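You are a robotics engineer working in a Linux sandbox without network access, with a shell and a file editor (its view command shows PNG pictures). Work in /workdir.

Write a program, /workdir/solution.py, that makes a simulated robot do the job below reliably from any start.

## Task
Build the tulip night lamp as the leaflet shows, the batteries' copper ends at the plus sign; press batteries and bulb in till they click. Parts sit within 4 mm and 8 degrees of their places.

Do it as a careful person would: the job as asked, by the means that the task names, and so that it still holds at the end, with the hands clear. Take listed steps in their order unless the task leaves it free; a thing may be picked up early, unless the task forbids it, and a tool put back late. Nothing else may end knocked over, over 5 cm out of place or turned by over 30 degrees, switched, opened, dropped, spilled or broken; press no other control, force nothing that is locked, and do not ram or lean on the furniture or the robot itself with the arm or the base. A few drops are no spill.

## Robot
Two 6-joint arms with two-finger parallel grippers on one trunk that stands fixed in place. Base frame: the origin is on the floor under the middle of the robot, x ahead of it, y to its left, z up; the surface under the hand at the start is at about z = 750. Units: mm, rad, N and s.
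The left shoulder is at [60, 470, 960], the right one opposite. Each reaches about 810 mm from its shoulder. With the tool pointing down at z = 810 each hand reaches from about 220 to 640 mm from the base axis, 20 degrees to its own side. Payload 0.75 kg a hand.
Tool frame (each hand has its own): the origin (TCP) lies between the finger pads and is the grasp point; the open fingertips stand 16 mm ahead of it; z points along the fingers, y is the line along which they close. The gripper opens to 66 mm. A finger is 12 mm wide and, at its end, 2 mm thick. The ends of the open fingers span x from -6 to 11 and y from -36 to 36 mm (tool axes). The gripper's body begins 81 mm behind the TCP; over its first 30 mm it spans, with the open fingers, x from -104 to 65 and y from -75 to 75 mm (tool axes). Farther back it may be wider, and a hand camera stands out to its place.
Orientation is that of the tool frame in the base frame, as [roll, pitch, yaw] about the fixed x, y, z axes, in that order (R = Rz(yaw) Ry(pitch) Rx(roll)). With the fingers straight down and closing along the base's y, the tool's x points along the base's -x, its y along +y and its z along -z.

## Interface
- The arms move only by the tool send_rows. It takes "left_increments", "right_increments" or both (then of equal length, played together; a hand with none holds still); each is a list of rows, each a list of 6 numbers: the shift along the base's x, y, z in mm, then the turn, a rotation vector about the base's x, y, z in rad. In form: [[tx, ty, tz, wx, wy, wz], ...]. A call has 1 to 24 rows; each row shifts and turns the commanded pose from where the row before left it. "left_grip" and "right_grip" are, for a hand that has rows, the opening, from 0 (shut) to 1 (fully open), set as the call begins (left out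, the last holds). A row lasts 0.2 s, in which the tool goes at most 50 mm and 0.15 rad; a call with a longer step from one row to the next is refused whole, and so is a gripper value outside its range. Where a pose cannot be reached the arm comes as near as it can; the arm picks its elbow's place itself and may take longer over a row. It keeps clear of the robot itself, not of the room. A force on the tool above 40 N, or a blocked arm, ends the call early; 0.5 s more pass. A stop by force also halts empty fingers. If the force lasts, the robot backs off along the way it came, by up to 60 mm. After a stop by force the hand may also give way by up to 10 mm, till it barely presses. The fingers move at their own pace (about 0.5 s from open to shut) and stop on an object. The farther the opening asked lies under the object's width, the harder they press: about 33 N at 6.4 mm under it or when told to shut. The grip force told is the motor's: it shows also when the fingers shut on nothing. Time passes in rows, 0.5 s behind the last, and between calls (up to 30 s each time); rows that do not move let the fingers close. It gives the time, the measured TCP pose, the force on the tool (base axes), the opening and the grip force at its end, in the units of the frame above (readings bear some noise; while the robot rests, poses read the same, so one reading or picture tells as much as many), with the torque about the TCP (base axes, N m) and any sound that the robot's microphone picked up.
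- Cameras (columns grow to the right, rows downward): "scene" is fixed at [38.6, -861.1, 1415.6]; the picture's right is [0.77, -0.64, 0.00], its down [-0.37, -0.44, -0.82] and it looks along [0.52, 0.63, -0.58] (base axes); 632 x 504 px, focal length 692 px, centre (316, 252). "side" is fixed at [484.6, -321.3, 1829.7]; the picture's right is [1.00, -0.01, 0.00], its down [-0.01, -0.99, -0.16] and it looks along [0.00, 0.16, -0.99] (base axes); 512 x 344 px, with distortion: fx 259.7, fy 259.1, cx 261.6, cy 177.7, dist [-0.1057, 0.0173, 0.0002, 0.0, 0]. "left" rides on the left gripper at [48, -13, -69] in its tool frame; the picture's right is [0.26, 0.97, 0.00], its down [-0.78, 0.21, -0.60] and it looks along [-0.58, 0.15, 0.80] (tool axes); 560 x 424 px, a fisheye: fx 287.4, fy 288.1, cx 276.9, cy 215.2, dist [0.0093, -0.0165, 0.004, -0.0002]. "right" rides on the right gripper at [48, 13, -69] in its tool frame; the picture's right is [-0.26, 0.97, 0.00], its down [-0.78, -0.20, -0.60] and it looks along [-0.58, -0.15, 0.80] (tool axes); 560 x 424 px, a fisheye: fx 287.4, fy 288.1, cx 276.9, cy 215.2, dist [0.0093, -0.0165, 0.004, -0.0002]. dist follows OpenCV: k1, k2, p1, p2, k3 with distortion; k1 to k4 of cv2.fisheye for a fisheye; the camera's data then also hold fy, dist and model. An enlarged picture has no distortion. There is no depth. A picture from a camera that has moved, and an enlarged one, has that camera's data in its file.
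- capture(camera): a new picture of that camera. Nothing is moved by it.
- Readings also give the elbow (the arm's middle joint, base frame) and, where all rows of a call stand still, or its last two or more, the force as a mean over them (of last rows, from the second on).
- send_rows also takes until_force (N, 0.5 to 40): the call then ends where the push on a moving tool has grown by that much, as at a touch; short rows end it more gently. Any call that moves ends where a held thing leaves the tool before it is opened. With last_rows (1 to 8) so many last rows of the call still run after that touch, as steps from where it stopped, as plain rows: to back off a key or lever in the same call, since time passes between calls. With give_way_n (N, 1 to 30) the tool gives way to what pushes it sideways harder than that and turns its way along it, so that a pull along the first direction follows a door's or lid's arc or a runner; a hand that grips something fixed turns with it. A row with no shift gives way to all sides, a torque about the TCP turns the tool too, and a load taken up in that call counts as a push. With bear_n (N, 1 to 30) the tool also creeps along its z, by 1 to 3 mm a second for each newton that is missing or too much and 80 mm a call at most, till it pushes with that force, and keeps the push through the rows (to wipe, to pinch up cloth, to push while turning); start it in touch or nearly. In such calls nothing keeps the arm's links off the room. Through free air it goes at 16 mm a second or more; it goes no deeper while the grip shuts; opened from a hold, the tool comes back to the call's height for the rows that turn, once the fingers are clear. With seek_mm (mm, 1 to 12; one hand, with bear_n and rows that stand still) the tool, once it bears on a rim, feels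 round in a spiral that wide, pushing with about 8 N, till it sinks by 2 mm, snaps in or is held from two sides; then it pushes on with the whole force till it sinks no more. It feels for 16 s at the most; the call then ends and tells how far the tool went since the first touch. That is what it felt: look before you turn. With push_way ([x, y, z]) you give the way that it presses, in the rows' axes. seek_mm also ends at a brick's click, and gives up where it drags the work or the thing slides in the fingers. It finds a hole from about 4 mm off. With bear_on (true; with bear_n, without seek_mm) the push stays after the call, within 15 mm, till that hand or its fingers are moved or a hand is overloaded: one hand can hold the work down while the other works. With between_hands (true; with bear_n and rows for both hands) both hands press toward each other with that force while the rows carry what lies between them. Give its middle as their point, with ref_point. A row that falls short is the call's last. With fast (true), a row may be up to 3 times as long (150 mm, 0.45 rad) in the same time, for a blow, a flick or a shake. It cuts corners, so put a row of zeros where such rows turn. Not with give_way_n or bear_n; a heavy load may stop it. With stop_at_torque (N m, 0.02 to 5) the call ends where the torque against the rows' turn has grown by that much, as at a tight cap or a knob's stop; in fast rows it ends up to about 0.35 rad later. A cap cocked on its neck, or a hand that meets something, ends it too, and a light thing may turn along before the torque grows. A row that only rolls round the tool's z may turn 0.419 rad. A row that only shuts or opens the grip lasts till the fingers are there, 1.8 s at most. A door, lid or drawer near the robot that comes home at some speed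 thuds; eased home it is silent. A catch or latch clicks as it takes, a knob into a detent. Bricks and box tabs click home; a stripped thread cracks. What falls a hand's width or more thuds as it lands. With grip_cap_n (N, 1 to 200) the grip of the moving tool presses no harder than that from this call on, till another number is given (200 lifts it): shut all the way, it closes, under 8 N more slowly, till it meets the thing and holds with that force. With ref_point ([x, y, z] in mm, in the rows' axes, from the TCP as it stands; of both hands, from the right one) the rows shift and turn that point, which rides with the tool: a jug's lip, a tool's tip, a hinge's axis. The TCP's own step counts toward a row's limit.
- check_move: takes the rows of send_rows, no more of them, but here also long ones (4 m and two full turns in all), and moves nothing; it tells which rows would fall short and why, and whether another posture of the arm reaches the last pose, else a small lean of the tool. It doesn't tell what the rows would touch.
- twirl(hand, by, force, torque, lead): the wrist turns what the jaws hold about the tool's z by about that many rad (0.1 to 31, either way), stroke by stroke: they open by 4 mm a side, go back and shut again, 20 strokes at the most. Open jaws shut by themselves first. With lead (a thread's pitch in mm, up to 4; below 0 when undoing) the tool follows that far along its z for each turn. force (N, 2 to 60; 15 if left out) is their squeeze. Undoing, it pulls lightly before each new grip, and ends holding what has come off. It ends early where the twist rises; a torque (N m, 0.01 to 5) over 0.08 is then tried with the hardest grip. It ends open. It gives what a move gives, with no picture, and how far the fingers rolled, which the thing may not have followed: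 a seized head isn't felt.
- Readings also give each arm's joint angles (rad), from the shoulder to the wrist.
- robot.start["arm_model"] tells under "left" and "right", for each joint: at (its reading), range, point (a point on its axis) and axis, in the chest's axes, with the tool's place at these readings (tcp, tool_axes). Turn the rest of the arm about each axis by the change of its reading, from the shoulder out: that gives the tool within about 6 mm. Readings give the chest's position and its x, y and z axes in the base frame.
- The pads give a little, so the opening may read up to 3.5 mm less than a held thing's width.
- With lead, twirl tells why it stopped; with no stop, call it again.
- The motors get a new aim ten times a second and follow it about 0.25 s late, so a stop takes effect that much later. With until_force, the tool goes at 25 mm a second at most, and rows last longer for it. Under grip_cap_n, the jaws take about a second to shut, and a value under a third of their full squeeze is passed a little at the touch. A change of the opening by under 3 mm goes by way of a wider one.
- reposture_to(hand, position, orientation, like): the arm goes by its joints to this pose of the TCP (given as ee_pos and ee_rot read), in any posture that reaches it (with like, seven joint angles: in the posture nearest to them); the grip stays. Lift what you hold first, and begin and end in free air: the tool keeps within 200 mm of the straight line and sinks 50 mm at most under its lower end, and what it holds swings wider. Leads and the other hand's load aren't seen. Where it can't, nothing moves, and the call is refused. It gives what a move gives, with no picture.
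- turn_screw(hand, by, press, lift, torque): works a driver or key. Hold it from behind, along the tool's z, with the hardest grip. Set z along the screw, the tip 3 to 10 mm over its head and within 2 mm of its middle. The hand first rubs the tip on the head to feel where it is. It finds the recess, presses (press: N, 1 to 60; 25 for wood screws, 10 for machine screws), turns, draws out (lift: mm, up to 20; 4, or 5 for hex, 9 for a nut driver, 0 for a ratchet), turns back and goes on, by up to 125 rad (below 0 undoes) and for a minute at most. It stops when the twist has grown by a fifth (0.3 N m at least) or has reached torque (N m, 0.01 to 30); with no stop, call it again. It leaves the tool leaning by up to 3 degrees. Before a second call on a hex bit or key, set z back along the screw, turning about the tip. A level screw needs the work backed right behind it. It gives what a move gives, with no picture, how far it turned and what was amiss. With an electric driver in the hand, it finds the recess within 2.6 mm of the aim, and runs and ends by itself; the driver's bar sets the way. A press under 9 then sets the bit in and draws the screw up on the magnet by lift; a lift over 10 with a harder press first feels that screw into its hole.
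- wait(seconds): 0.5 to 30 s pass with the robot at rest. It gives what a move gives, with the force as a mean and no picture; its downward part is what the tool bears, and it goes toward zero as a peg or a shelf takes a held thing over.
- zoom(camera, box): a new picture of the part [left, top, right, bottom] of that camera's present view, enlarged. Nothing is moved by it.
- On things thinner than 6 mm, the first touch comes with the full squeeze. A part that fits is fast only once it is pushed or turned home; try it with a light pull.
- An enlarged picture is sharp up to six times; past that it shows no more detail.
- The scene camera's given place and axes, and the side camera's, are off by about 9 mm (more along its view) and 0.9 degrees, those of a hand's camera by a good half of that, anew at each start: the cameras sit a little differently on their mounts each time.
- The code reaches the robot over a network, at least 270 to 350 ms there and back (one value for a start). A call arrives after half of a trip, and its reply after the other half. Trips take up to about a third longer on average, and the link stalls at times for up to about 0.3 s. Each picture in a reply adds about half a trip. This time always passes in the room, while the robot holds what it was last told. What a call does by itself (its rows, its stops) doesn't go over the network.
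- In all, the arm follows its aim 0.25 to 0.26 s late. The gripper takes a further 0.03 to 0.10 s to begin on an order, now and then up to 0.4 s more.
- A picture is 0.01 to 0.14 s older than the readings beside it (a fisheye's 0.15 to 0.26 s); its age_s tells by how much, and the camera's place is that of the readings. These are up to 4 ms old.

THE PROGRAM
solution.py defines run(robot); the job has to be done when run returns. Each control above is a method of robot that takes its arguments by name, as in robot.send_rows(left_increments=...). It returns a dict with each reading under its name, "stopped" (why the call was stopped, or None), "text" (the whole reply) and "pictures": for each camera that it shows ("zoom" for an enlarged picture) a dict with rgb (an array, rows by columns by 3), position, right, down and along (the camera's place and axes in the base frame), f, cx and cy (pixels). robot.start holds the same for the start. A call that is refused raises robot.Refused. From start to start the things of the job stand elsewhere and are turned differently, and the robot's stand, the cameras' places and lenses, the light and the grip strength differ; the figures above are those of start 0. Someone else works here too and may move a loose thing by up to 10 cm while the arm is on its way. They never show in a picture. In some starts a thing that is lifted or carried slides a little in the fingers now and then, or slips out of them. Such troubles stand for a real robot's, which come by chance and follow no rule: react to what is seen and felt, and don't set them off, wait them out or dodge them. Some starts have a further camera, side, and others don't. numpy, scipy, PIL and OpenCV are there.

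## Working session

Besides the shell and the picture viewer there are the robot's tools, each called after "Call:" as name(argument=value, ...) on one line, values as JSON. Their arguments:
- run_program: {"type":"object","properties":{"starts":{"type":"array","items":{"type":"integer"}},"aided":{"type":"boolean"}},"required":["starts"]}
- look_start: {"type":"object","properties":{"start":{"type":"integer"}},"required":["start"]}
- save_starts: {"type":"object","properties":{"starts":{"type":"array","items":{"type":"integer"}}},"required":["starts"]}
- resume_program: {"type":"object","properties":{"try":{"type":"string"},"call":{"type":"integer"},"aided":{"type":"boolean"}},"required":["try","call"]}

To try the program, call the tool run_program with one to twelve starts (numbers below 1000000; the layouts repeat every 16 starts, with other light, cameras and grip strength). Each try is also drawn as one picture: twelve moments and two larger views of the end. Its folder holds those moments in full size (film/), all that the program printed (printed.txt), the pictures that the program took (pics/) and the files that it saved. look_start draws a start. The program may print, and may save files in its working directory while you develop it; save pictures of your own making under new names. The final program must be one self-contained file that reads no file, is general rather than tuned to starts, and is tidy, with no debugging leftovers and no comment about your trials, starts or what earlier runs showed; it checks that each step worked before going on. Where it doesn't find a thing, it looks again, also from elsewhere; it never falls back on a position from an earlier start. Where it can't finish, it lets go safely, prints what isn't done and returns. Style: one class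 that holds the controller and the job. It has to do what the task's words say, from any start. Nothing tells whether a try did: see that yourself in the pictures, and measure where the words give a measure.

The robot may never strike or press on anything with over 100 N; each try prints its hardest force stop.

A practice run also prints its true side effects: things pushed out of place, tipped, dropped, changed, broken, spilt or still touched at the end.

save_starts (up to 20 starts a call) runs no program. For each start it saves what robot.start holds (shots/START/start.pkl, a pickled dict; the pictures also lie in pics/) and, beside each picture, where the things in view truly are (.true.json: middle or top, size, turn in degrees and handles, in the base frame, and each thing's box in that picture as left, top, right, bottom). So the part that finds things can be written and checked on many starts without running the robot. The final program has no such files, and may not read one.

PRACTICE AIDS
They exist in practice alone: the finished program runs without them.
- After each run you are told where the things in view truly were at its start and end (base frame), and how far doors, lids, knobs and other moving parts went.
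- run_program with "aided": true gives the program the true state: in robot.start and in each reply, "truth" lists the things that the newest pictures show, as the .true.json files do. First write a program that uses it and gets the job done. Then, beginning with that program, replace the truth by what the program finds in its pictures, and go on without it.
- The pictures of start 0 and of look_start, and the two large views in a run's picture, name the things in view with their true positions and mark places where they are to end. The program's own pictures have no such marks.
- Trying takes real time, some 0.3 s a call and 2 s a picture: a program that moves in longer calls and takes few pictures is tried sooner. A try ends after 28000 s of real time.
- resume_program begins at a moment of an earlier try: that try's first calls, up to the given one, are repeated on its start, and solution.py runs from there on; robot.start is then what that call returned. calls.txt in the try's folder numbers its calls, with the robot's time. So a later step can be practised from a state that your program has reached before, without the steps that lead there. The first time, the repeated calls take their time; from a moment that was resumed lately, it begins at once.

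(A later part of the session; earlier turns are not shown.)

View /workdir/pics/scenes0.png

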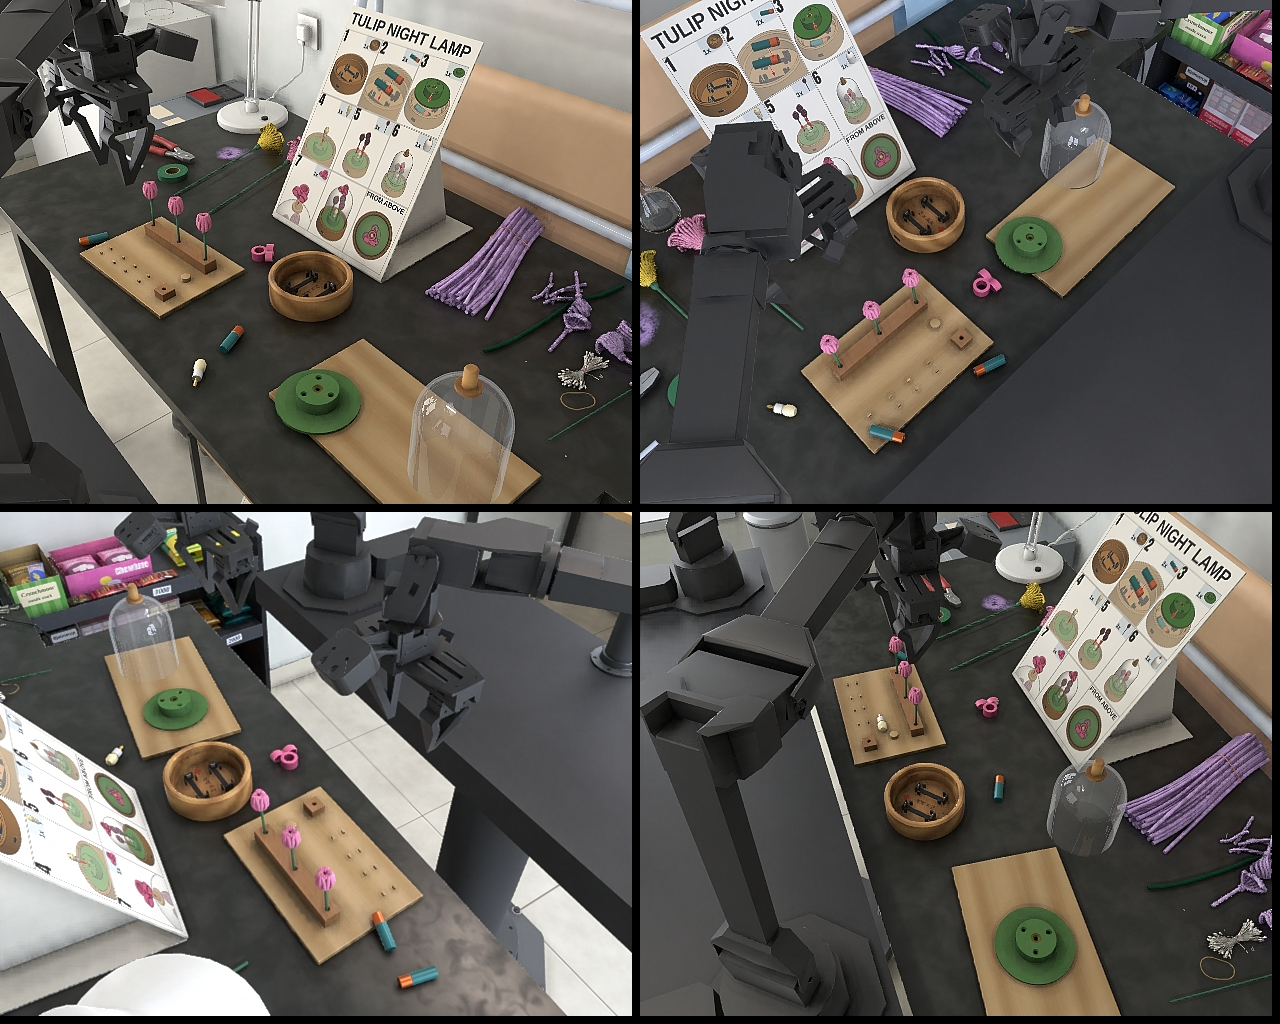

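View /workdir/pics/scenes1.png

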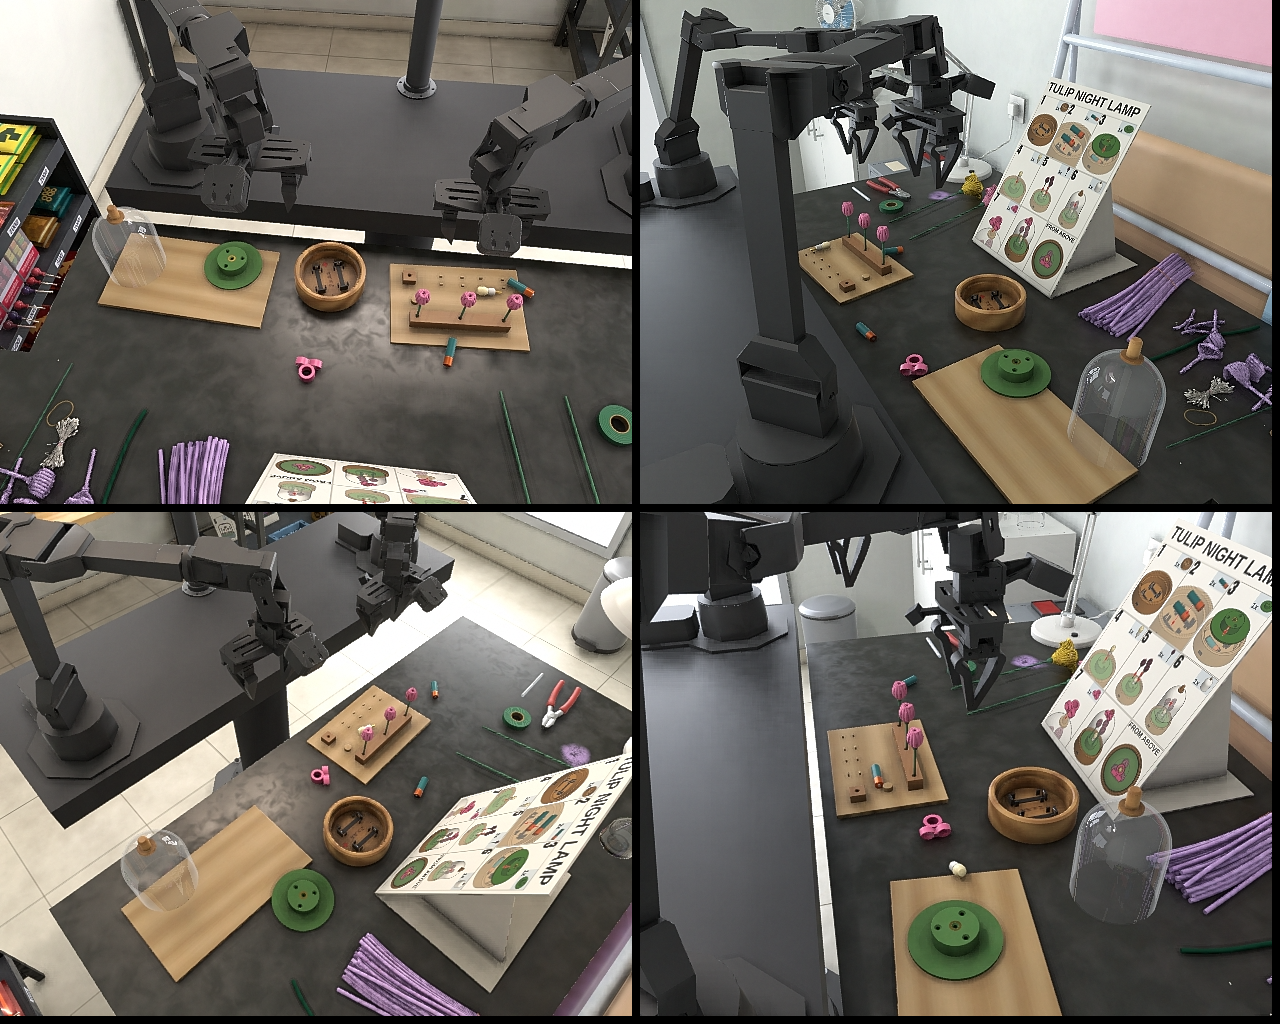

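View /workdir/pics/scenes2.png

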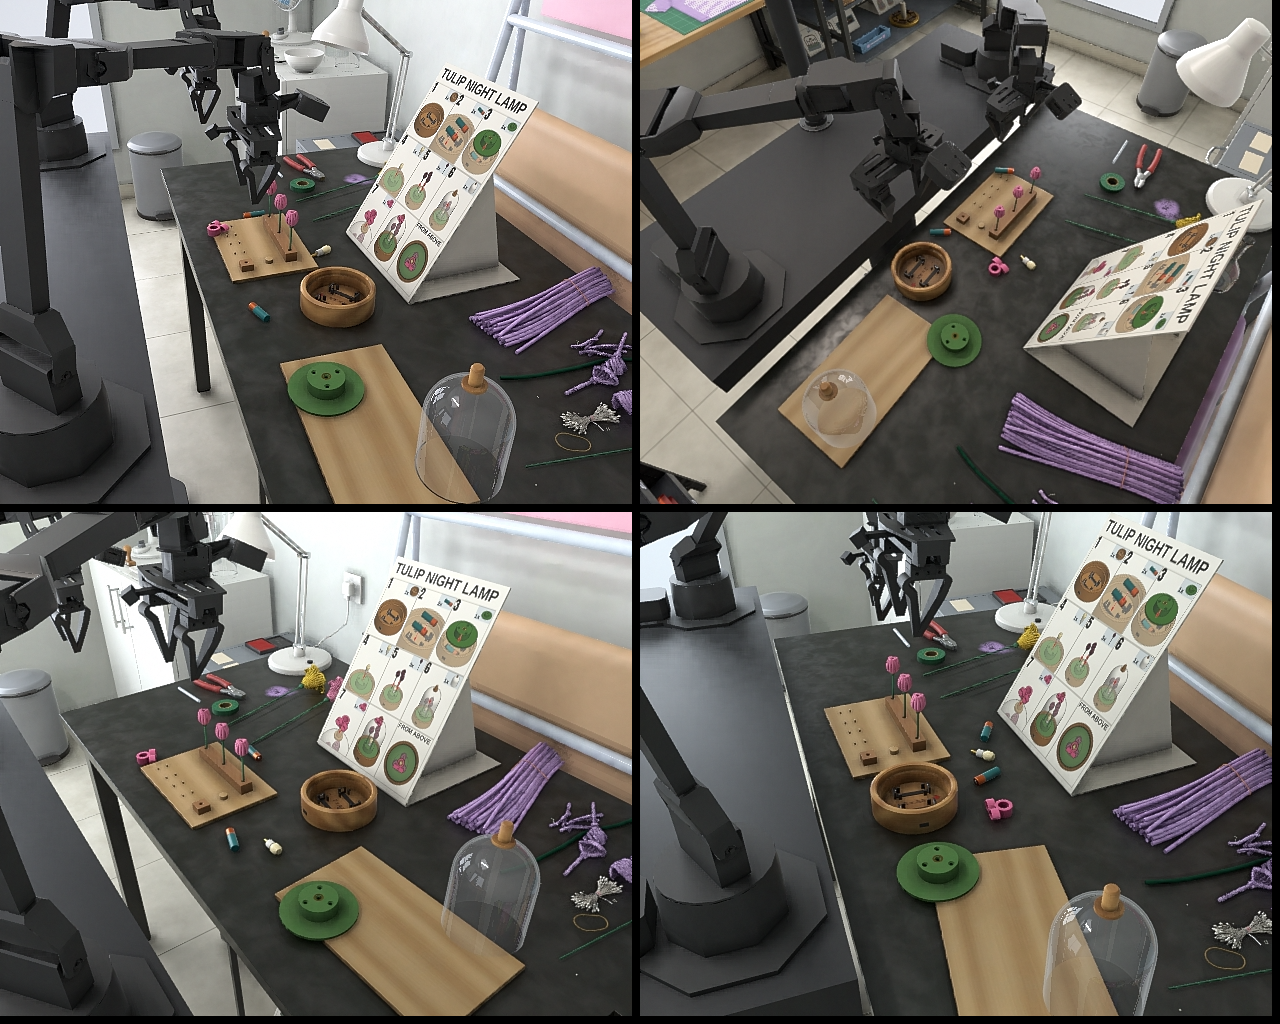

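View /workdir/pics/scenes3.png

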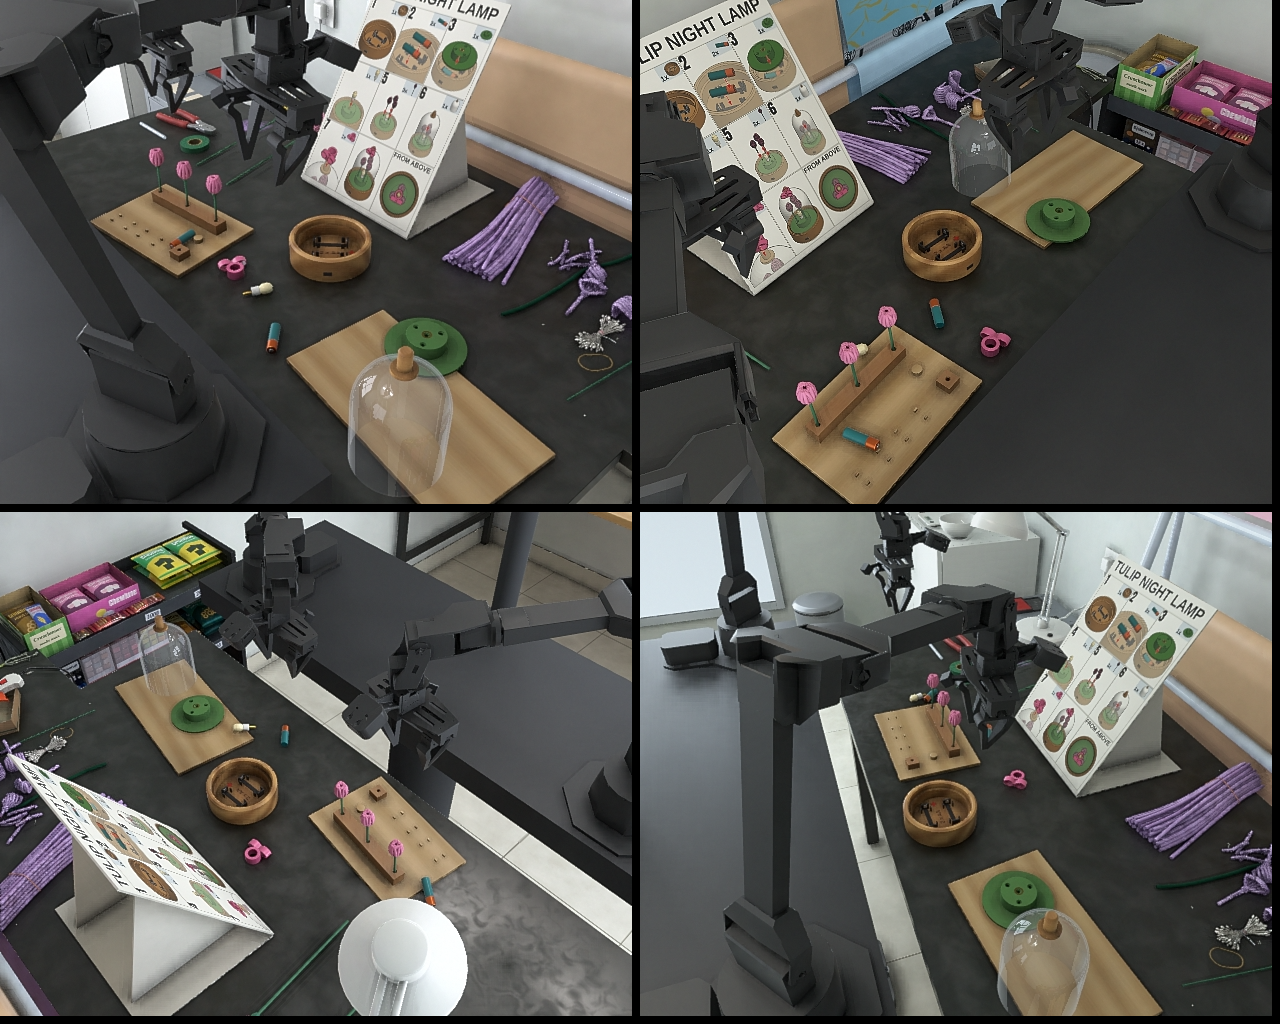

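```bash
cd /workdir
cat > solution.py <<'EOF'
import numpy as np, os, pickle, time
from scipy.spatial.transform import Rotation as Rot
def R_of(r,h): return Rot.from_euler('xyz',r[h+'_ee_rot']).as_matrix()
DOWN=np.diag([-1.,1,-1])
class T:
    def __init__(s,robot):
        s.r=robot; s.last=robot.start; s.log=[]
    def go(s,h,p,R,grip=None,n=None,**kw):
        p0=np.array(s.last[h+'_ee_pos']); R0=R_of(s.last,h)
        d=np.array(p)-p0; w=Rot.from_matrix(R@R0.T).as_rotvec()
        n=n or max(1,int(np.ceil(max(np.linalg.norm(d)/30,np.linalg.norm(w)/0.12))))
        n=min(n,24)
        a={h+'_increments':[list(d/n)+list(w/n)]*n}
        if grip is not None: a[h+'_grip']=grip
        s.last=s.r.send_rows(**a,**kw)
        e=np.array(s.last[h+'_ee_pos'])-p; ew=Rot.from_matrix(R_of(s.last,h)@R.T).as_rotvec()
        print('go',np.round(d,1),np.round(w,3),'err',np.round(e,1),np.round(ew,3),'F',s.last[h+'_force'],s.last['stopped'],list(s.last.get('pictures',{})),s.last['clock'])
    def step(s,h,d):
        p0=np.array(s.last[h+'_ee_pos'])
        s.last=s.r.send_rows(**{h+'_increments':[list(d)+[0,0,0]]})
        print('step',d,np.round(np.array(s.last[h+'_ee_pos'])-p0,1),s.last[h+'_ee_rot'],s.last[h+'_force'],s.last[h+'_joint angles'])
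    def pic(s,h,box=None):
        r=s.r.capture(camera=h) if box is None else s.r.zoom(camera=h,box=box)
        p=list(r['pictures'].values())[0]
        s.log.append(dict(pic=p,read={k:v for k,v in s.last.items() if k!='pictures'},truth=r.get('truth')))
        return r
def run(robot):
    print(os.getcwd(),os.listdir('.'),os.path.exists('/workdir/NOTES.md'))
    t=T(robot)
    h='right'
    for i in range(3): t.go(h,[480,-230,930],DOWN)
    print(t.last['text'])
    r=t.pic(h); print(r['text'],list(r))
    for i in range(3): t.go(h,[540,-210,860],DOWN)
    t.pic(h)
    t.pic(h,[140,60,420,272])
    for d in [(1,0,0)]*5+[(-1,0,0)]*8+[(0,1,0)]*5+[(0,-1,0)]*8+[(0,0,1)]*5+[(0,0,-1)]*8+[(0,0,0)]*2: t.step(h,d)
    for g in (0.5,0.2,0):
        t.last=robot.send_rows(right_increments=[[0]*6]*3,right_grip=g); print(t.last['text'])
        t.pic(h); t.pic(h,[140,110,420,322])
    print(robot.check_move(right_increments=[[100,0,0,0,0,0]])['text'])
    pickle.dump(t.log,open('log.pkl','wb'))
EOF
```

```text
(no output)
```

Call:
run_program(starts=[0], aided=true)

```text
start 0: the program ran to its end; ended at 60 s after 60 calls; force stops 0; side effects: none; picture: runs/003_start0/film.png
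truly, at the start (base frame, mm): wooden lamp foot middle [574.0, -199.0, 771.0], turned -176.0 degrees; green moss deck middle [432.0, -387.0, 770.0], turned -43.0 degrees; pink chenille tulip middle [469.0, 109.0, 810.0], turned -85.0 degrees; pink chenille tulip middle [476.0, 34.0, 810.0], turned -85.0 degrees; pink chenille tulip middle [483.0, -40.0, 810.0], turned -85.0 degrees; clear dome middle [485.0, -574.0, 842.0], turned -80.0 degrees; pink bow ring middle [578.0, -63.0, 757.0], turned 49.0 degrees; teal battery middle [376.0, 168.0, 757.0], turned 165.0 degrees; teal battery middle [416.0, -211.0, 757.0], turned 26.0 degrees; plug-in bulb middle [341.0, -239.0, 757.0], turned 136.0 degrees; tulip board middle [434.0, 30.0, 764.0], turned -85.0 degrees; green floral tape roll middle [610.0, 295.0, 756.0], turned -90.0 degrees
truly, at the end (base frame, mm): wooden lamp foot middle [574.0, -199.0, 771.0], turned -176.0 degrees; green moss deck middle [432.0, -387.0, 770.0], turned -43.0 degrees; pink chenille tulip middle [469.0, 109.0, 810.0], turned -85.0 degrees; pink chenille tulip middle [476.0, 34.0, 810.0], turned -85.0 degrees; pink chenille tulip middle [483.0, -40.0, 810.0], turned -85.0 degrees; clear dome middle [485.0, -574.0, 842.0], turned -80.0 degrees; pink bow ring middle [578.0, -63.0, 757.0], turned 49.0 degrees; teal battery middle [376.0, 168.0, 757.0], turned 165.0 degrees; teal battery middle [416.0, -211.0, 757.0], turned 26.0 degrees; plug-in bulb middle [341.0, -239.0, 757.0], turned 136.0 degrees; night lamp leaflet middle [795.0, -104.0, 926.0], turned -88.0 degrees; tulip board middle [434.0, 30.0, 764.0], turned -85.0 degrees; dome board middle [476.0, -487.0, 754.0], turned -91.0 degrees; lilac pipe cleaner middle [861.0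, -298.0, 759.0]; lilac pipe cleaner middle [862.0, -314.0, 778.0]; lilac pipe cleaner middle [862.0, -302.0, 763.0]
 66.1
left_grip_force: 0.1
left_joint angles: [0.93, 0.422, 0.0, 1.051, 0.003, 1.679, 0.93]
left_elbow: [165.3, 325.7, 1209.1]
right_ee_pos: [537.3, -214.3, 846.3]
right_ee_rot: [-3.128, -0.019, -3.14]
right_force: [2.5, 1.3, -0.1]
right_mean force: [2.59, 1.73, -0.26]
right_wrist_torque: [-0.03, 0.17, -0.01]
right_finger_gap: 33.0
right_grip_force: 0.1
right_joint angles: [0.494, 0.803, 0.0, 1.037, -0.003, 1.326, 0.492]
right_elbow: [284.2, -348.2, 1129.1]
right joints allow a turn about the tool's z of: [2.443, -3.491]
chest position: [-0.1, 0.0, 959.8]
chest axes: [[1.0, 0.0, 0.0], [0.0, 1.0, 0.0], [0.0, 0.0, 1.0]]
clock: 55.6
left_ee_pos: [342.4, 89.6, 1038.9]
left_ee_rot: [3.136, -0.009, 3.139]
left_force: [0.1, 0.4, -0.4]
left_mean force: [0.12, -0.09, -0.12]
left_wrist_torque: [0.02, -0.03, -0.01]
left_finger_gap: 66.1
left_grip_force: 0.0
left_joint angles: [0.93, 0.422, 0.0, 1.051, 0.003, 1.679, 0.93]
left_elbow: [165.3, 325.7, 1209.1]
right_ee_pos: [537.5, -214.2, 846.4]
right_ee_rot: [-3.128, -0.017, -3.14]
right_force: [5.4, 1.8, 0.2]
right_mean force: [4.5, 2.24, -0.17]
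right_wrist_torque: [-0.02, 0.15, 0.0]
right_finger_gap: 12.7
right_grip_force: 0.0
right_joint angles: [0.494, 0.801, 0.0, 1.038, -0.003, 1.325, 0.492]
right_elbow: [284.2, -348.2, 1129.1]
right joints allow a turn about the tool's z of: [2.443, -3.491]
chest position: [-0.1, 0.0, 959.8]
chest axes: [[1.0, 0.0, 0.0], [0.0, 1.0, 0.0], [0.0, 0.0, 1.0]]
clock: 58.1
left_ee_pos: [342.4, 89.6, 1038.9]
left_ee_rot: [3.136, -0.009, 3.139]
left_force: [0.4, 0.4, -0.1]
left_mean force: [0.03, -0.22, 0.08]
left_wrist_torque: [-0.02, 0.01, 0.06]
left_finger_gap: 66.1
left_grip_force: 0.1
left_joint angles: [0.93, 0.422, 0.0, 1.051, 0.003, 1.679, 0.93]
left_elbow: [165.3, 325.7, 1209.1]
right_ee_pos: [537.1, -213.9, 846.3]
right_ee_rot: [-3.129, -0.019, -3.14]
right_force: [5.1, 3.9, 0.3]
right_mean force: [5.82, 3.21, 0.3]
right_wrist_torque: [-0.06, 0.09, -0.02]
right_finger_gap: 0.0
right_grip_force: 25.8
right_joint angles: [0.492, 0.801, 0.0, 1.038, 0.0, 1.325, 0.49]
right_elbow: [284.2, -348.2, 1129.1]
right joints allow a turn about the tool's z of: [2.443, -3.491]
chest position: [-0.1, 0.0, 959.8]
chest axes: [[1.0, 0.0, 0.0], [0.0, 1.0, 0.0], [0.0, 0.0, 1.0]]
right hand would fall short: row 1 (row 1: the arm is stretched; short by 40.0 mm and 0.0 rad; no clear posture reaches the last pose from here; it does with the tool turned by [0.367, -0.367, 0.0] rad about the base axes)
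```

```bash
cd /workdir; ls runs/003_start0 runs/003_start0/pics; grep -E "^(go|step|/)" runs/003_start0/printed.txt; sed -n 8,36p runs/003_start0/printed.txt | cut -c1-600
```

```text
runs/003_start0:
calls.txt
film
film.png
log.pkl
pics
printed.txt
solution.py

runs/003_start0/pics:
000_left.json
000_left.png
000_right.json
000_right.png
000_scene.json
000_scene.png
000_side.json
000_side.png
004_right.json
004_right.png
009_right.json
009_right.png
010_zoom.json
010_zoom.png
060_right.json
060_right.png
061_zoom.json
061_zoom.png
064_right.json
064_right.png
065_zoom.json
065_zoom.png
067_right.json
067_right.png
068_zoom.json
068_zoom.png
/workdir/runs/003_start0 ['.link', 'solution.py', 'printed.txt', 'pics'] True
go [ 178.   -44.9 -144.9] [ 0.009 -0.007  0.   ] err [-6.  -2.2  0.6] [-0.002  0.01  -0.004] F [-6.0, -2.8, -0.6] None [] 2.3
go [ 6.   2.2 -0.6] [ 0.002 -0.01   0.004] err [ 1.   0.3 -0.8] [ 0.004 -0.002  0.004] F [-4.9, -2.3, 0.3] None [] 3.4
go [-1.  -0.3  0.8] [-0.004  0.002 -0.004] err [ 2.   0.5 -0.7] [ 0.006 -0.004  0.004] F [-4.5, -2.0, 0.2] None [] 4.4
go [ 58.   19.5 -69.3] [-0.006  0.004 -0.004] err [-2.9  0.   0. ] [-0.001  0.    -0.006] F [-7.7, -3.9, -0.6] None [] 6.5
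go [2.9 0.  0. ] [ 0.001 -0.     0.006] err [ 0.7  0.6 -0.2] [ 0.002 -0.002  0.002] F [-9.0, -4.4, -0.2] None [] 7.5
go [-0.7 -0.6  0.2] [-0.002  0.002 -0.002] err [ 1.   0.2 -0.1] [-0.004  0.003  0.004] F [-9.3, -5.6, -0.4] None [] 8.6
step (1, 0, 0) [0.1 0.1 0.3] [-3.138, -0.002, -3.138] [-8.5, -4.5, -0.3] [0.496, 0.794, 0.0, 1.005, -0.002, 1.346, 0.492]
step (1, 0, 0) [ 1.7  0.  -0.3] [-3.138, -0.002, -3.14] [-8.7, -5.4, -0.4] [0.496, 0.799, 0.0, 0.995, -0.002, 1.351, 0.492]
step (1, 0, 0) [ 0.5 -0.1 -0.1] [-3.138, -0.002, -3.14] [-9.5, -4.6, -0.6] [0.494, 0.801, 0.0, 0.991, -0.002, 1.353, 0.492]
step (1, 0, 0) [ 0.9  0.2 -0.4] [-3.138, -0.003, -3.14] [-9.2, -4.4, -1.4] [0.494, 0.808, 0.0, 0.983, -0.002, 1.356, 0.492]
step (1, 0, 0) [1.3 0.3 0.7] [-3.138, -0.002, -3.14] [-9.5, -3.9, -0.1] [0.494, 0.812, 0.0, 0.972, -0.002, 1.361, 0.492]
step (-1, 0, 0) [0.2 0.  0. ] [-3.138, -0.002, -3.14] [-3.2, -1.7, 0.9] [0.494, 0.812, 0.0, 0.972, -0.002, 1.361, 0.492]
step (-1, 0, 0) [ 0.  -0.1 -0.2] [-3.138, -0.002, -3.14] [-0.6, 0.4, 2.1] [0.494, 0.812, 0.0, 0.972, -0.002, 1.361, 0.492]
step (-1, 0, 0) [-1.3 -0.7 -2.3] [-3.136, -0.005, -3.14] [3.8, 2.5, 2.1] [0.494, 0.812, 0.0, 0.979, -0.002, 1.358, 0.492]
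step (-1, 0, 0) [-0.6 -0.2 -1.3] [-3.136, -0.007, -3.14] [5.0, 2.9, 0.8] [0.494, 0.812, 0.0, 0.984, -0.002, 1.354, 0.492]
step (-1, 0, 0) [-1.4 -0.9 -2.4] [-3.133, -0.012, -3.14] [5.4, 2.9, 2.3] [0.494, 0.812, 0.0, 0.991, -0.002, 1.353, 0.492]
step (-1, 0, 0) [-0.8  0.  -1.7] [-3.131, -0.014, -3.14] [7.0, 4.2, 0.4] [0.494, 0.812, 0.0, 0.998, -0.002, 1.349, 0.492]
step (-1, 0, 0) [-2.3 -0.8 -3.2] [-3.128, -0.021, -3.14] [7.6, 3.0, -0.1] [0.494, 0.812, 0.0, 1.011, -0.002, 1.344, 0.492]
step (-1, 0, 0) [-1.5  0.  -2.2] [-3.126, -0.024, -3.14] [8.2, 5.3, 0.5] [0.496, 0.812, 0.0, 1.018, -0.002, 1.34, 0.494]
step (0, 1, 0) [-0.4  0.5  0. ] [-3.126, -0.024, -3.14] [3.1, 1.6, -0.7] [0.497, 0.812, 0.0, 1.019, -0.002, 1.34, 0.494]
step (0, 1, 0) [-0.3  0.9  0.1] [-3.126, -0.022, -3.14] [-3.1, -2.0, -2.3] [0.499, 0.812, 0.0, 1.019, -0.002, 1.34, 0.496]
step (0, 1, 0) [-0.6  1.   0.4] [-3.126, -0.022, -3.138] [-3.7, -3.2, -2.0] [0.501, 0.812, 0.0, 1.018, -0.002, 1.34, 0.497]
step (0, 1, 0) [0.1 0.9 0.5] [-3.128, -0.022, -3.138] [-4.7, -2.4, -1.7] [0.503, 0.812, 0.0, 1.016, -0.002, 1.34, 0.499]
step (0, 1, 0) [0.3 0.5 1.4] [-3.128, -0.019, -3.138] [-5.0, -3.4, -2.2] [0.503, 0.81, 0.0, 1.012, -0.002, 1.344, 0.499]
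step (0, -1, 0) [0.2 0.1 0.3] [-3.129, -0.019, -3.138] [-4.1, -2.8, -2.2] [0.503, 0.81, 0.0, 1.011, -0.002, 1.344, 0.499]
step (0, -1, 0) [0.1 0.1 0.2] [-3.129, -0.019, -3.138] [3.3, 2.5, 0.0] [0.503, 0.81, 0.0, 1.011, -0.002, 1.344, 0.499]
step (0, -1, 0) [ 0.  -0.1  0. ] [-3.129, -0.019, -3.138] [3.4, 2.0, -0.6] [0.503, 0.81, 0.0, 1.011, -0.002, 1.344, 0.499]
step (0, -1, 0) [ 0.3 -0.9 -0.7] [-3.128, -0.02, -3.14] [6.8, 3.8, -0.2] [0.501, 0.81, 0.0, 1.014, -0.002, 1.342, 0.499]
step (0, -1, 0) [-0.1 -1.4 -0.7] [-3.128, -0.021, -3.14] [7.5, 4.9, 0.5] [0.499, 0.81, 0.0, 1.016, -0.002, 1.342, 0.497]
step (0, -1, 0) [-0.2 -0.3 -0.4] [-3.128, -0.023, -3.14] [7.6, 4.8, -0.4] [0.499, 0.81, 0.0, 1.018, -0.002, 1.34, 0.496]
step (0, -1, 0) [-0.4 -1.1 -0.8] [-3.126, -0.024, -3.14] [8.0, 4.6, 0.0] [0.497, 0.81, 0.0, 1.023, -0.002, 1.339, 0.496]
step (0, -1, 0) [-0.2 -1.4 -1.7] [-3.124, -0.026, -3.14] [8.4, 4.4, -0.6] [0.496, 0.808, 0.0, 1.028, -0.002, 1.335, 0.494]
step (0, 0, 1) [-0.2 -0.2 -0.1] [-3.124, -0.026, -3.14] [5.3, 2.8, -1.7] [0.496, 0.808, 0.0, 1.03, -0.002, 1.335, 0.492]
step (0, 0, 1) [ 0.  -0.1  0.2] [-3.124, -0.026, -3.14] [4.6, 2.7, -0.9] [0.496, 0.808, 0.0, 1.03, -0.002, 1.335, 0.492]
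step (0, 0, 1) [0.1 0.  0.2] [-3.124, -0.026, -3.14] [2.6, 1.6, -2.0] [0.494, 0.808, 0.0, 1.03, -0.002, 1.335, 0.492]
step (0, 0, 1) [-0.5 -0.2  0.2] [-3.124, -0.028, -3.14] [1.5, 0.7, -2.3] [0.494, 0.806, 0.0, 1.03, -0.002, 1.339, 0.492]
step (0, 0, 1) [-0.2 -0.1  0.3] [-3.122, -0.028, -3.139] [5.3, 2.9, -2.8] [0.494, 0.806, 0.0, 1.03, -0.002, 1.34, 0.492]
step (0, 0, -1) [ 0.2 -0.5  0.3] [-3.124, -0.028, -3.14] [5.3, 1.5, -1.8] [0.494, 0.806, 0.0, 1.03, -0.002, 1.34, 0.492]
step (0, 0, -1) [ 0.  -0.1  0.2] [-3.124, -0.028, -3.14] [8.6, 4.2, -1.2] [0.494, 0.805, 0.0, 1.03, -0.002, 1.34, 0.492]
step (0, 0, -1) [ 0.  -0.1  0.1] [-3.124, -0.028, -3.14] [4.2, 1.5, -0.8] [0.494, 0.805, 0.0, 1.031, -0.002, 1.34, 0.492]
step (0, 0, -1) [0.2 0.1 0.2] [-3.125, -0.026, -3.14] [5.1, 3.2, -0.7] [0.494, 0.805, 0.0, 1.031, -0.002, 1.339, 0.492]
step (0, 0, -1) [0.4 0.2 0.2] [-3.125, -0.026, -3.14] [3.5, 2.4, -1.0] [0.494, 0.805, 0.0, 1.031, -0.002, 1.337, 0.492]
step (0, 0, -1) [0.7 0.4 0.2] [-3.128, -0.021, -3.14] [7.8, 4.1, -0.1] [0.494, 0.803, 0.0, 1.031, -0.002, 1.333, 0.492]
step (0, 0, -1) [-0.3 -0.4 -1.4] [-3.128, -0.021, -3.14] [7.8, 4.5, -0.1] [0.494, 0.803, 0.0, 1.037, -0.002, 1.328, 0.492]
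step (0, 0, -1) [0. 0. 0.] [-3.128, -0.021, -3.14] [3.9, 1.4, 0.9] [0.494, 0.803, 0.0, 1.037, -0.002, 1.328, 0.492]
step (0, 0, 0) [ 0.  -0.1  0.1] [-3.128, -0.021, -3.14] [3.6, 2.0, -0.7] [0.494, 0.803, 0.0, 1.037, -0.002, 1.328, 0.492]
step (0, 0, 0) [0.1 0.  0.1] [-3.128, -0.021, -3.14] [2.9, 3.6, -1.7] [0.494, 0.803, 0.0, 1.037, -0.002, 1.328, 0.492]
left_force: [1.9, -2.1, 1.2]
left_wrist_torque: [0.08, -0.01, -0.01]
left_finger_gap: 66.1
left_grip_force: 0.1
left_joint angles: [0.932, 0.424, 0.0, 1.049, 0.003, 1.681, 0.93]
left_elbow: [165.3, 325.7, 1209.1]
right_ee_pos: [482.0, -229.5, 929.3]
right_ee_rot: [3.136, 0.004, -3.138]
right_force: [-4.5, -2.0, 0.2]
right_wrist_torque: [-0.02, 0.0, 0.02]
right_finger_gap: 65.9
right_grip_force: 0.0
right_joint angles: [0.517, 0.483, 0.0, 1.318, 0.003, 1.333, 0.511]
right_elbow: [227.8, -374.9, 1197.6]
right joints allow a turn about the tool's z of: [2.443, -3.491]
chest position: [-0.1, 0.0, 959.8]
chest axes: [[1.0, 0.0, 0.0], [0.0, 1.0, 0.0], [0.0, 0.0, 1.0]]
taken ['stopped', 'text', 'taken', 'truth', 'pictures']
go [ 58.   19.5 -69.3] [-0.006  0.004 -0.004] err [-2.9  0.   0. ] [-0.001  0.    -0.006] F [-7.7, -3.9, -0.6] None [] 6.5
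go [2.9 0.  0. ] [ 0.001 -0.     0.006] err [ 0.7  0.6 -0.2] [ 0.002 -0.002  0.002] F [-9.0, -4.4, -0.2] None [] 7.5
go [-0.7 -0.6  0.2] [-0.002  0.002 -0.002] err [ 1.   0.2 -0.1] [-0.004  0.003  0.004] F [-9.3, -5.6, -0.4] None [] 8.6
step (1, 0, 0) [0.1 0.1 0.3] [-3.138, -0.002, -3.138] [-8.5, -4.5, -0.3] [0.496, 0.794, 0.0, 1.005, -0.002, 1.346, 0.492]
step (1, 0, 0) [ 1.7  0.  -0.3] [-3.138, -0.002, -3.14] [-8.7, -5.4, -0.4] [0.496, 0.799, 0.0, 0.995, -0.002, 1.351, 0.492]
step (1, 0, 0) [ 0.5 -0.1 -0.1] [-3.138, -0.002, -3.14] [-9.5, -4.6, -0.6] [0.494, 0.801, 0.0, 0.991, -0.002, 1.353, 0.492]
step (1, 0, 0) [ 0.9  0.2 -0.4] [-3.138, -0.003, -3.14] [-9.2, -4.4, -1.4] [0.494, 0.808, 0.0, 0.983, -0.002, 1.356, 0.492]
step (1, 0, 0) [1.3 0.3 0.7] [-3.138, -0.002, -3.14] [-9.5, -3.9, -0.1] [0.494, 0.812, 0.0, 0.972, -0.002, 1.361, 0.492]
step (-1, 0, 0) [0.2 0.  0. ] [-3.138, -0.002, -3.14] [-3.2, -1.7, 0.9] [0.494, 0.812, 0.0, 0.972, -0.002, 1.361, 0.492]
step (-1, 0, 0) [ 0.  -0.1 -0.2] [-3.138, -0.002, -3.14] [-0.6, 0.4, 2.1] [0.494, 0.812, 0.0, 0.972, -0.002, 1.361, 0.492]
step (-1, 0, 0) [-1.3 -0.7 -2.3] [-3.136, -0.005, -3.14] [3.8, 2.5, 2.1] [0.494, 0.812, 0.0, 0.979, -0.002, 1.358, 0.492]
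```

```bash
cd /workdir; cat > mont.py <<'EOF'
import sys
from PIL import Image, ImageDraw
out=sys.argv[1]; cols=int(sys.argv[2]); sc=float(sys.argv[3]); fs=sys.argv[4:]
ims=[Image.open(f).convert('RGB') for f in fs]
w=int(max(i.width for i in ims)*sc); h=int(max(i.height for i in ims)*sc)
rows=(len(ims)+cols-1)//cols
M=Image.new('RGB',(w*cols,h*rows))
for k,(i,f) in enumerate(zip(ims,fs)):
    i=i.resize((int(i.width*sc),int(i.height*sc)),Image.LANCZOS)
    ImageDraw.Draw(i).text((3,3),f.split('/')[-1][:-4],fill=(255,255,0))
    M.paste(i,((k%cols)*w,(k//cols)*h))
M.save(out)
EOF
cd runs/003_start0/pics; python3 /workdir/mont.py /workdir/pics/m.png 3 1 004_right.png 009_right.png 010_zoom.png 060_right.png 064_right.png 067_right.png 061_zoom.png 065_zoom.png 068_zoom.png; cat 009_right.json 010_zoom.json; echo; cat 065_zoom.json
```

```text
{"position": [492.9, -197.5, 929.7], "right": [0.252, 0.9678, -0.0035], "down": [0.7774, -0.2002, 0.5962], "along": [0.5762, -0.153, -0.8029], "f": 287.4, "cx": 276.9, "cy": 215.2, "fy": 288.1, "dist": [0.0093, -0.0165, 0.004, -0.0002], "model": "fisheye", "age_s": 0.182}{"position": [493.0, -197.5, 929.7], "right": [0.252, 0.9678, -0.0034], "down": [0.7773, -0.2003, 0.5963], "along": [0.5764, -0.1529, -0.8028], "f": 470.4, "cx": 272.3, "cy": 384.0, "age_s": 0.195}
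{"position": [490.7, -200.8, 916.9], "right": [0.2534, 0.9672, -0.0178], "down": [0.7856, -0.195, 0.5873], "along": [0.5645, -0.1627, -0.8092], "f": 502.0, "cx": 272.4, "cy": 278.1, "age_s": 0.188}
```

View /workdir/pics/m.png

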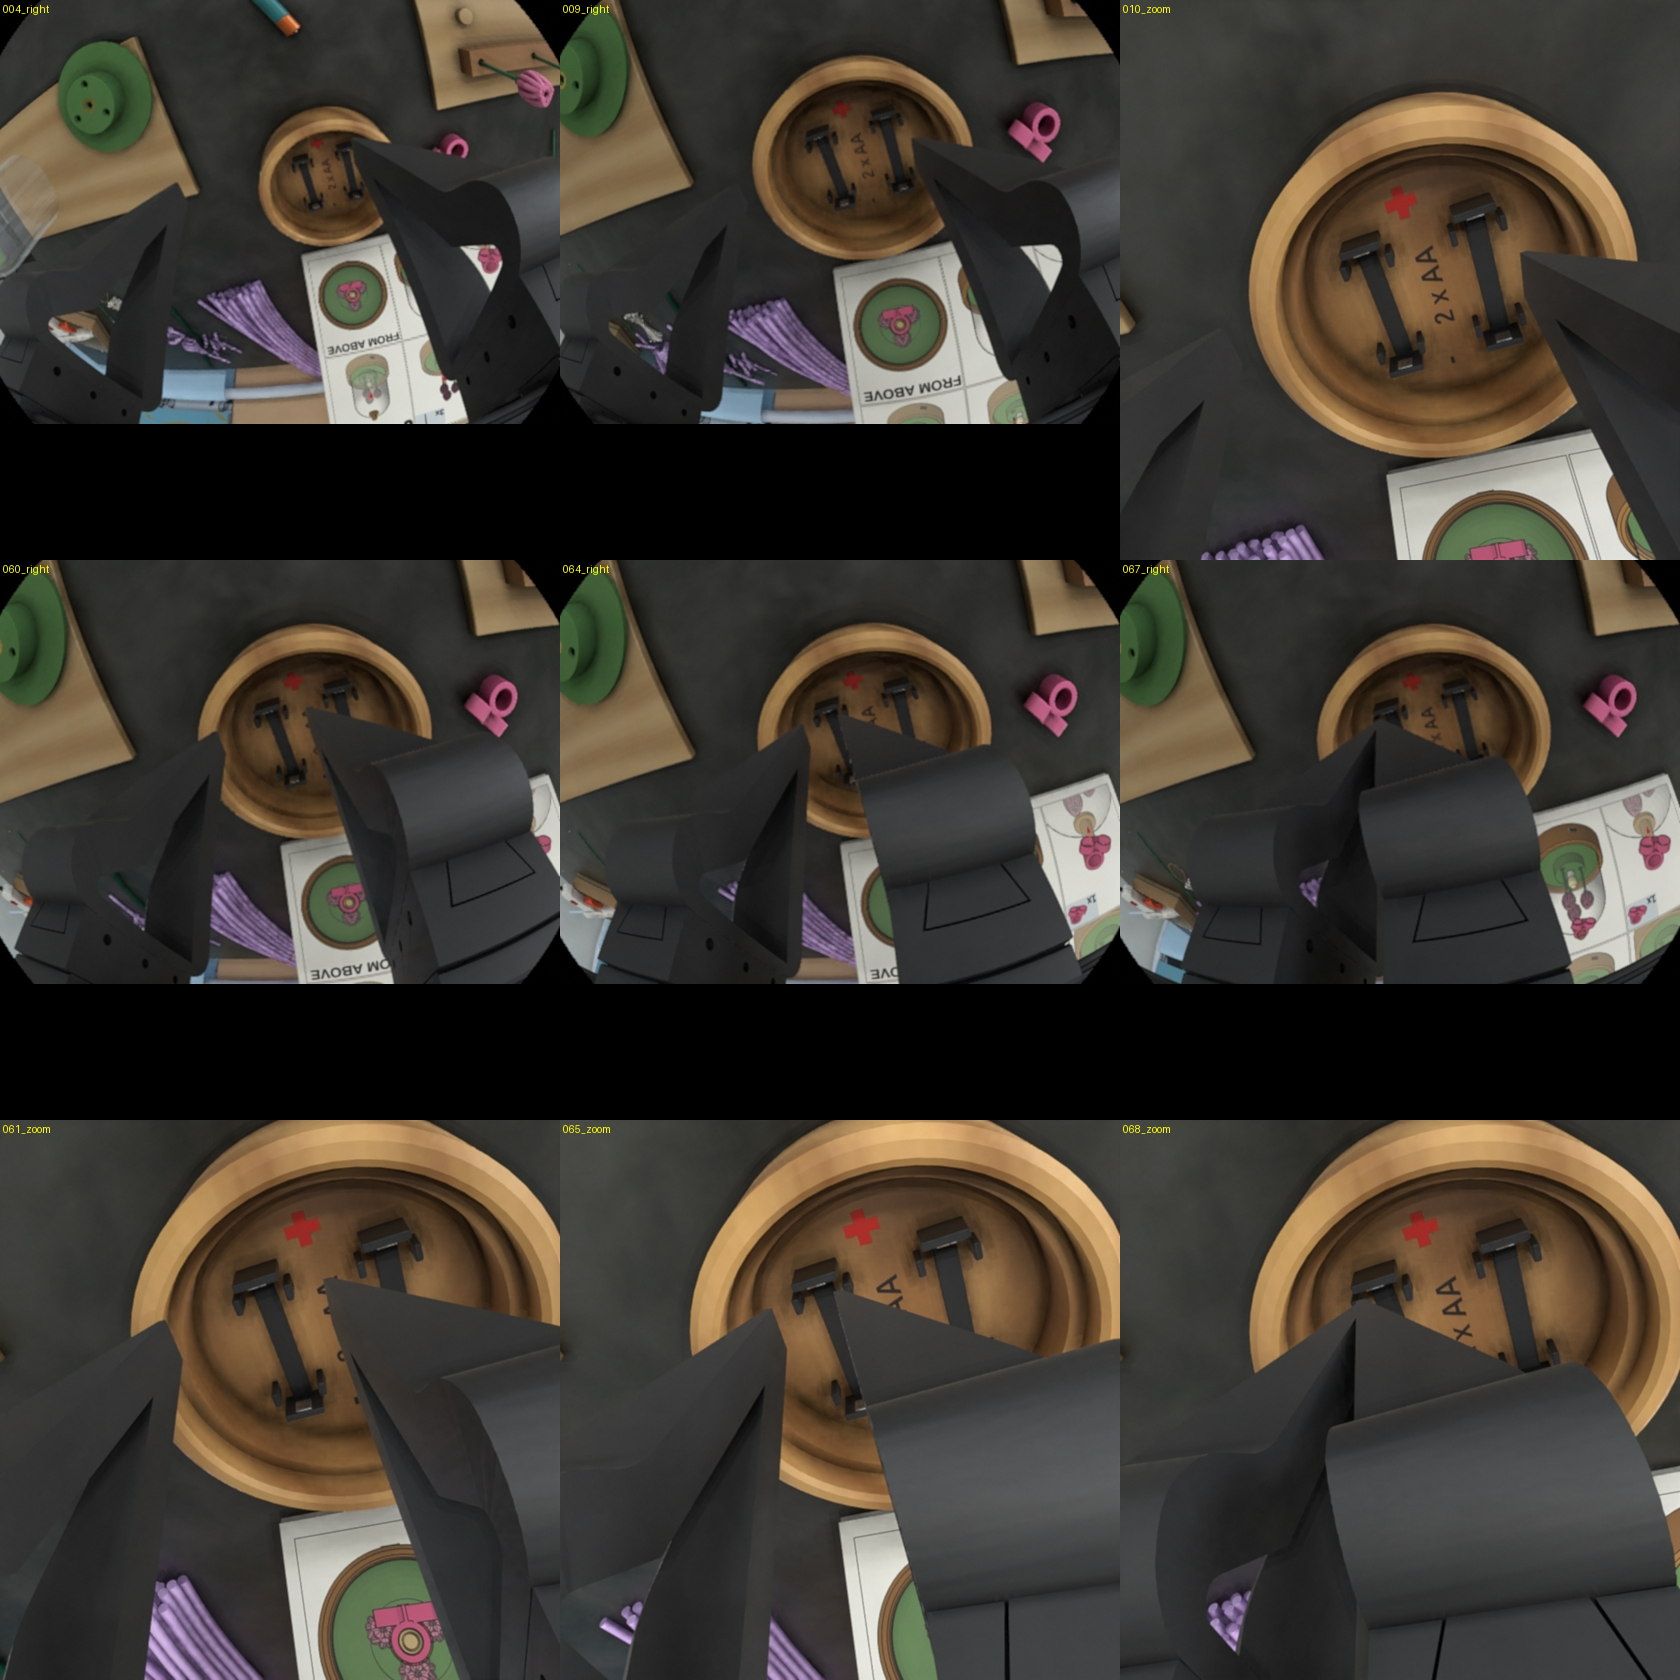

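```bash
cd /workdir; cat > solution.py <<'EOF'
import numpy as np, pickle, json
def proj(p,X):
    d=np.array(X)-p['position']; return np.array([p['cx']+p['f']*(d@p['right'])/(d@p['along']),p['cy']+p['f']*(d@p['down'])/(d@p['along'])]), p['f']/(d@p['along'])
def run(robot):
    log=[]
    seen=set()
    for t in robot.start['truth']:
        if t['name'] in seen or t['name'] not in ('wooden lamp foot','green moss deck','pink chenille tulip','clear dome','pink bow ring','teal battery','plug-in bulb','tulip board','night lamp leaflet'): continue
        seen.add(t['name'])
        for cam in ('scene','side'):
            p=robot.start['pictures'][cam]
            if cam=='side' and t['name'] not in('wooden lamp foot','green moss deck','pink bow ring','tulip board'): continue
            c,k=proj(p,t['centre']); r=max(max(t['size'])*0.62*k,30)
            H,W=p['rgb'].shape[:2]
            box=[int(max(0,c[0]-r)),int(max(0,c[1]-r)),int(min(W,c[0]+r)),int(min(H,c[1]+r))]
            if box[2]-box[0]<20 or box[3]-box[1]<20: continue
            z=robot.zoom(camera=cam,box=box)
            log.append(dict(cam=cam,thing=t,pic=z['pictures']['zoom']))
    pickle.dump(log,open('log.pkl','wb'))
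EOF
```

```text
(no output)
```

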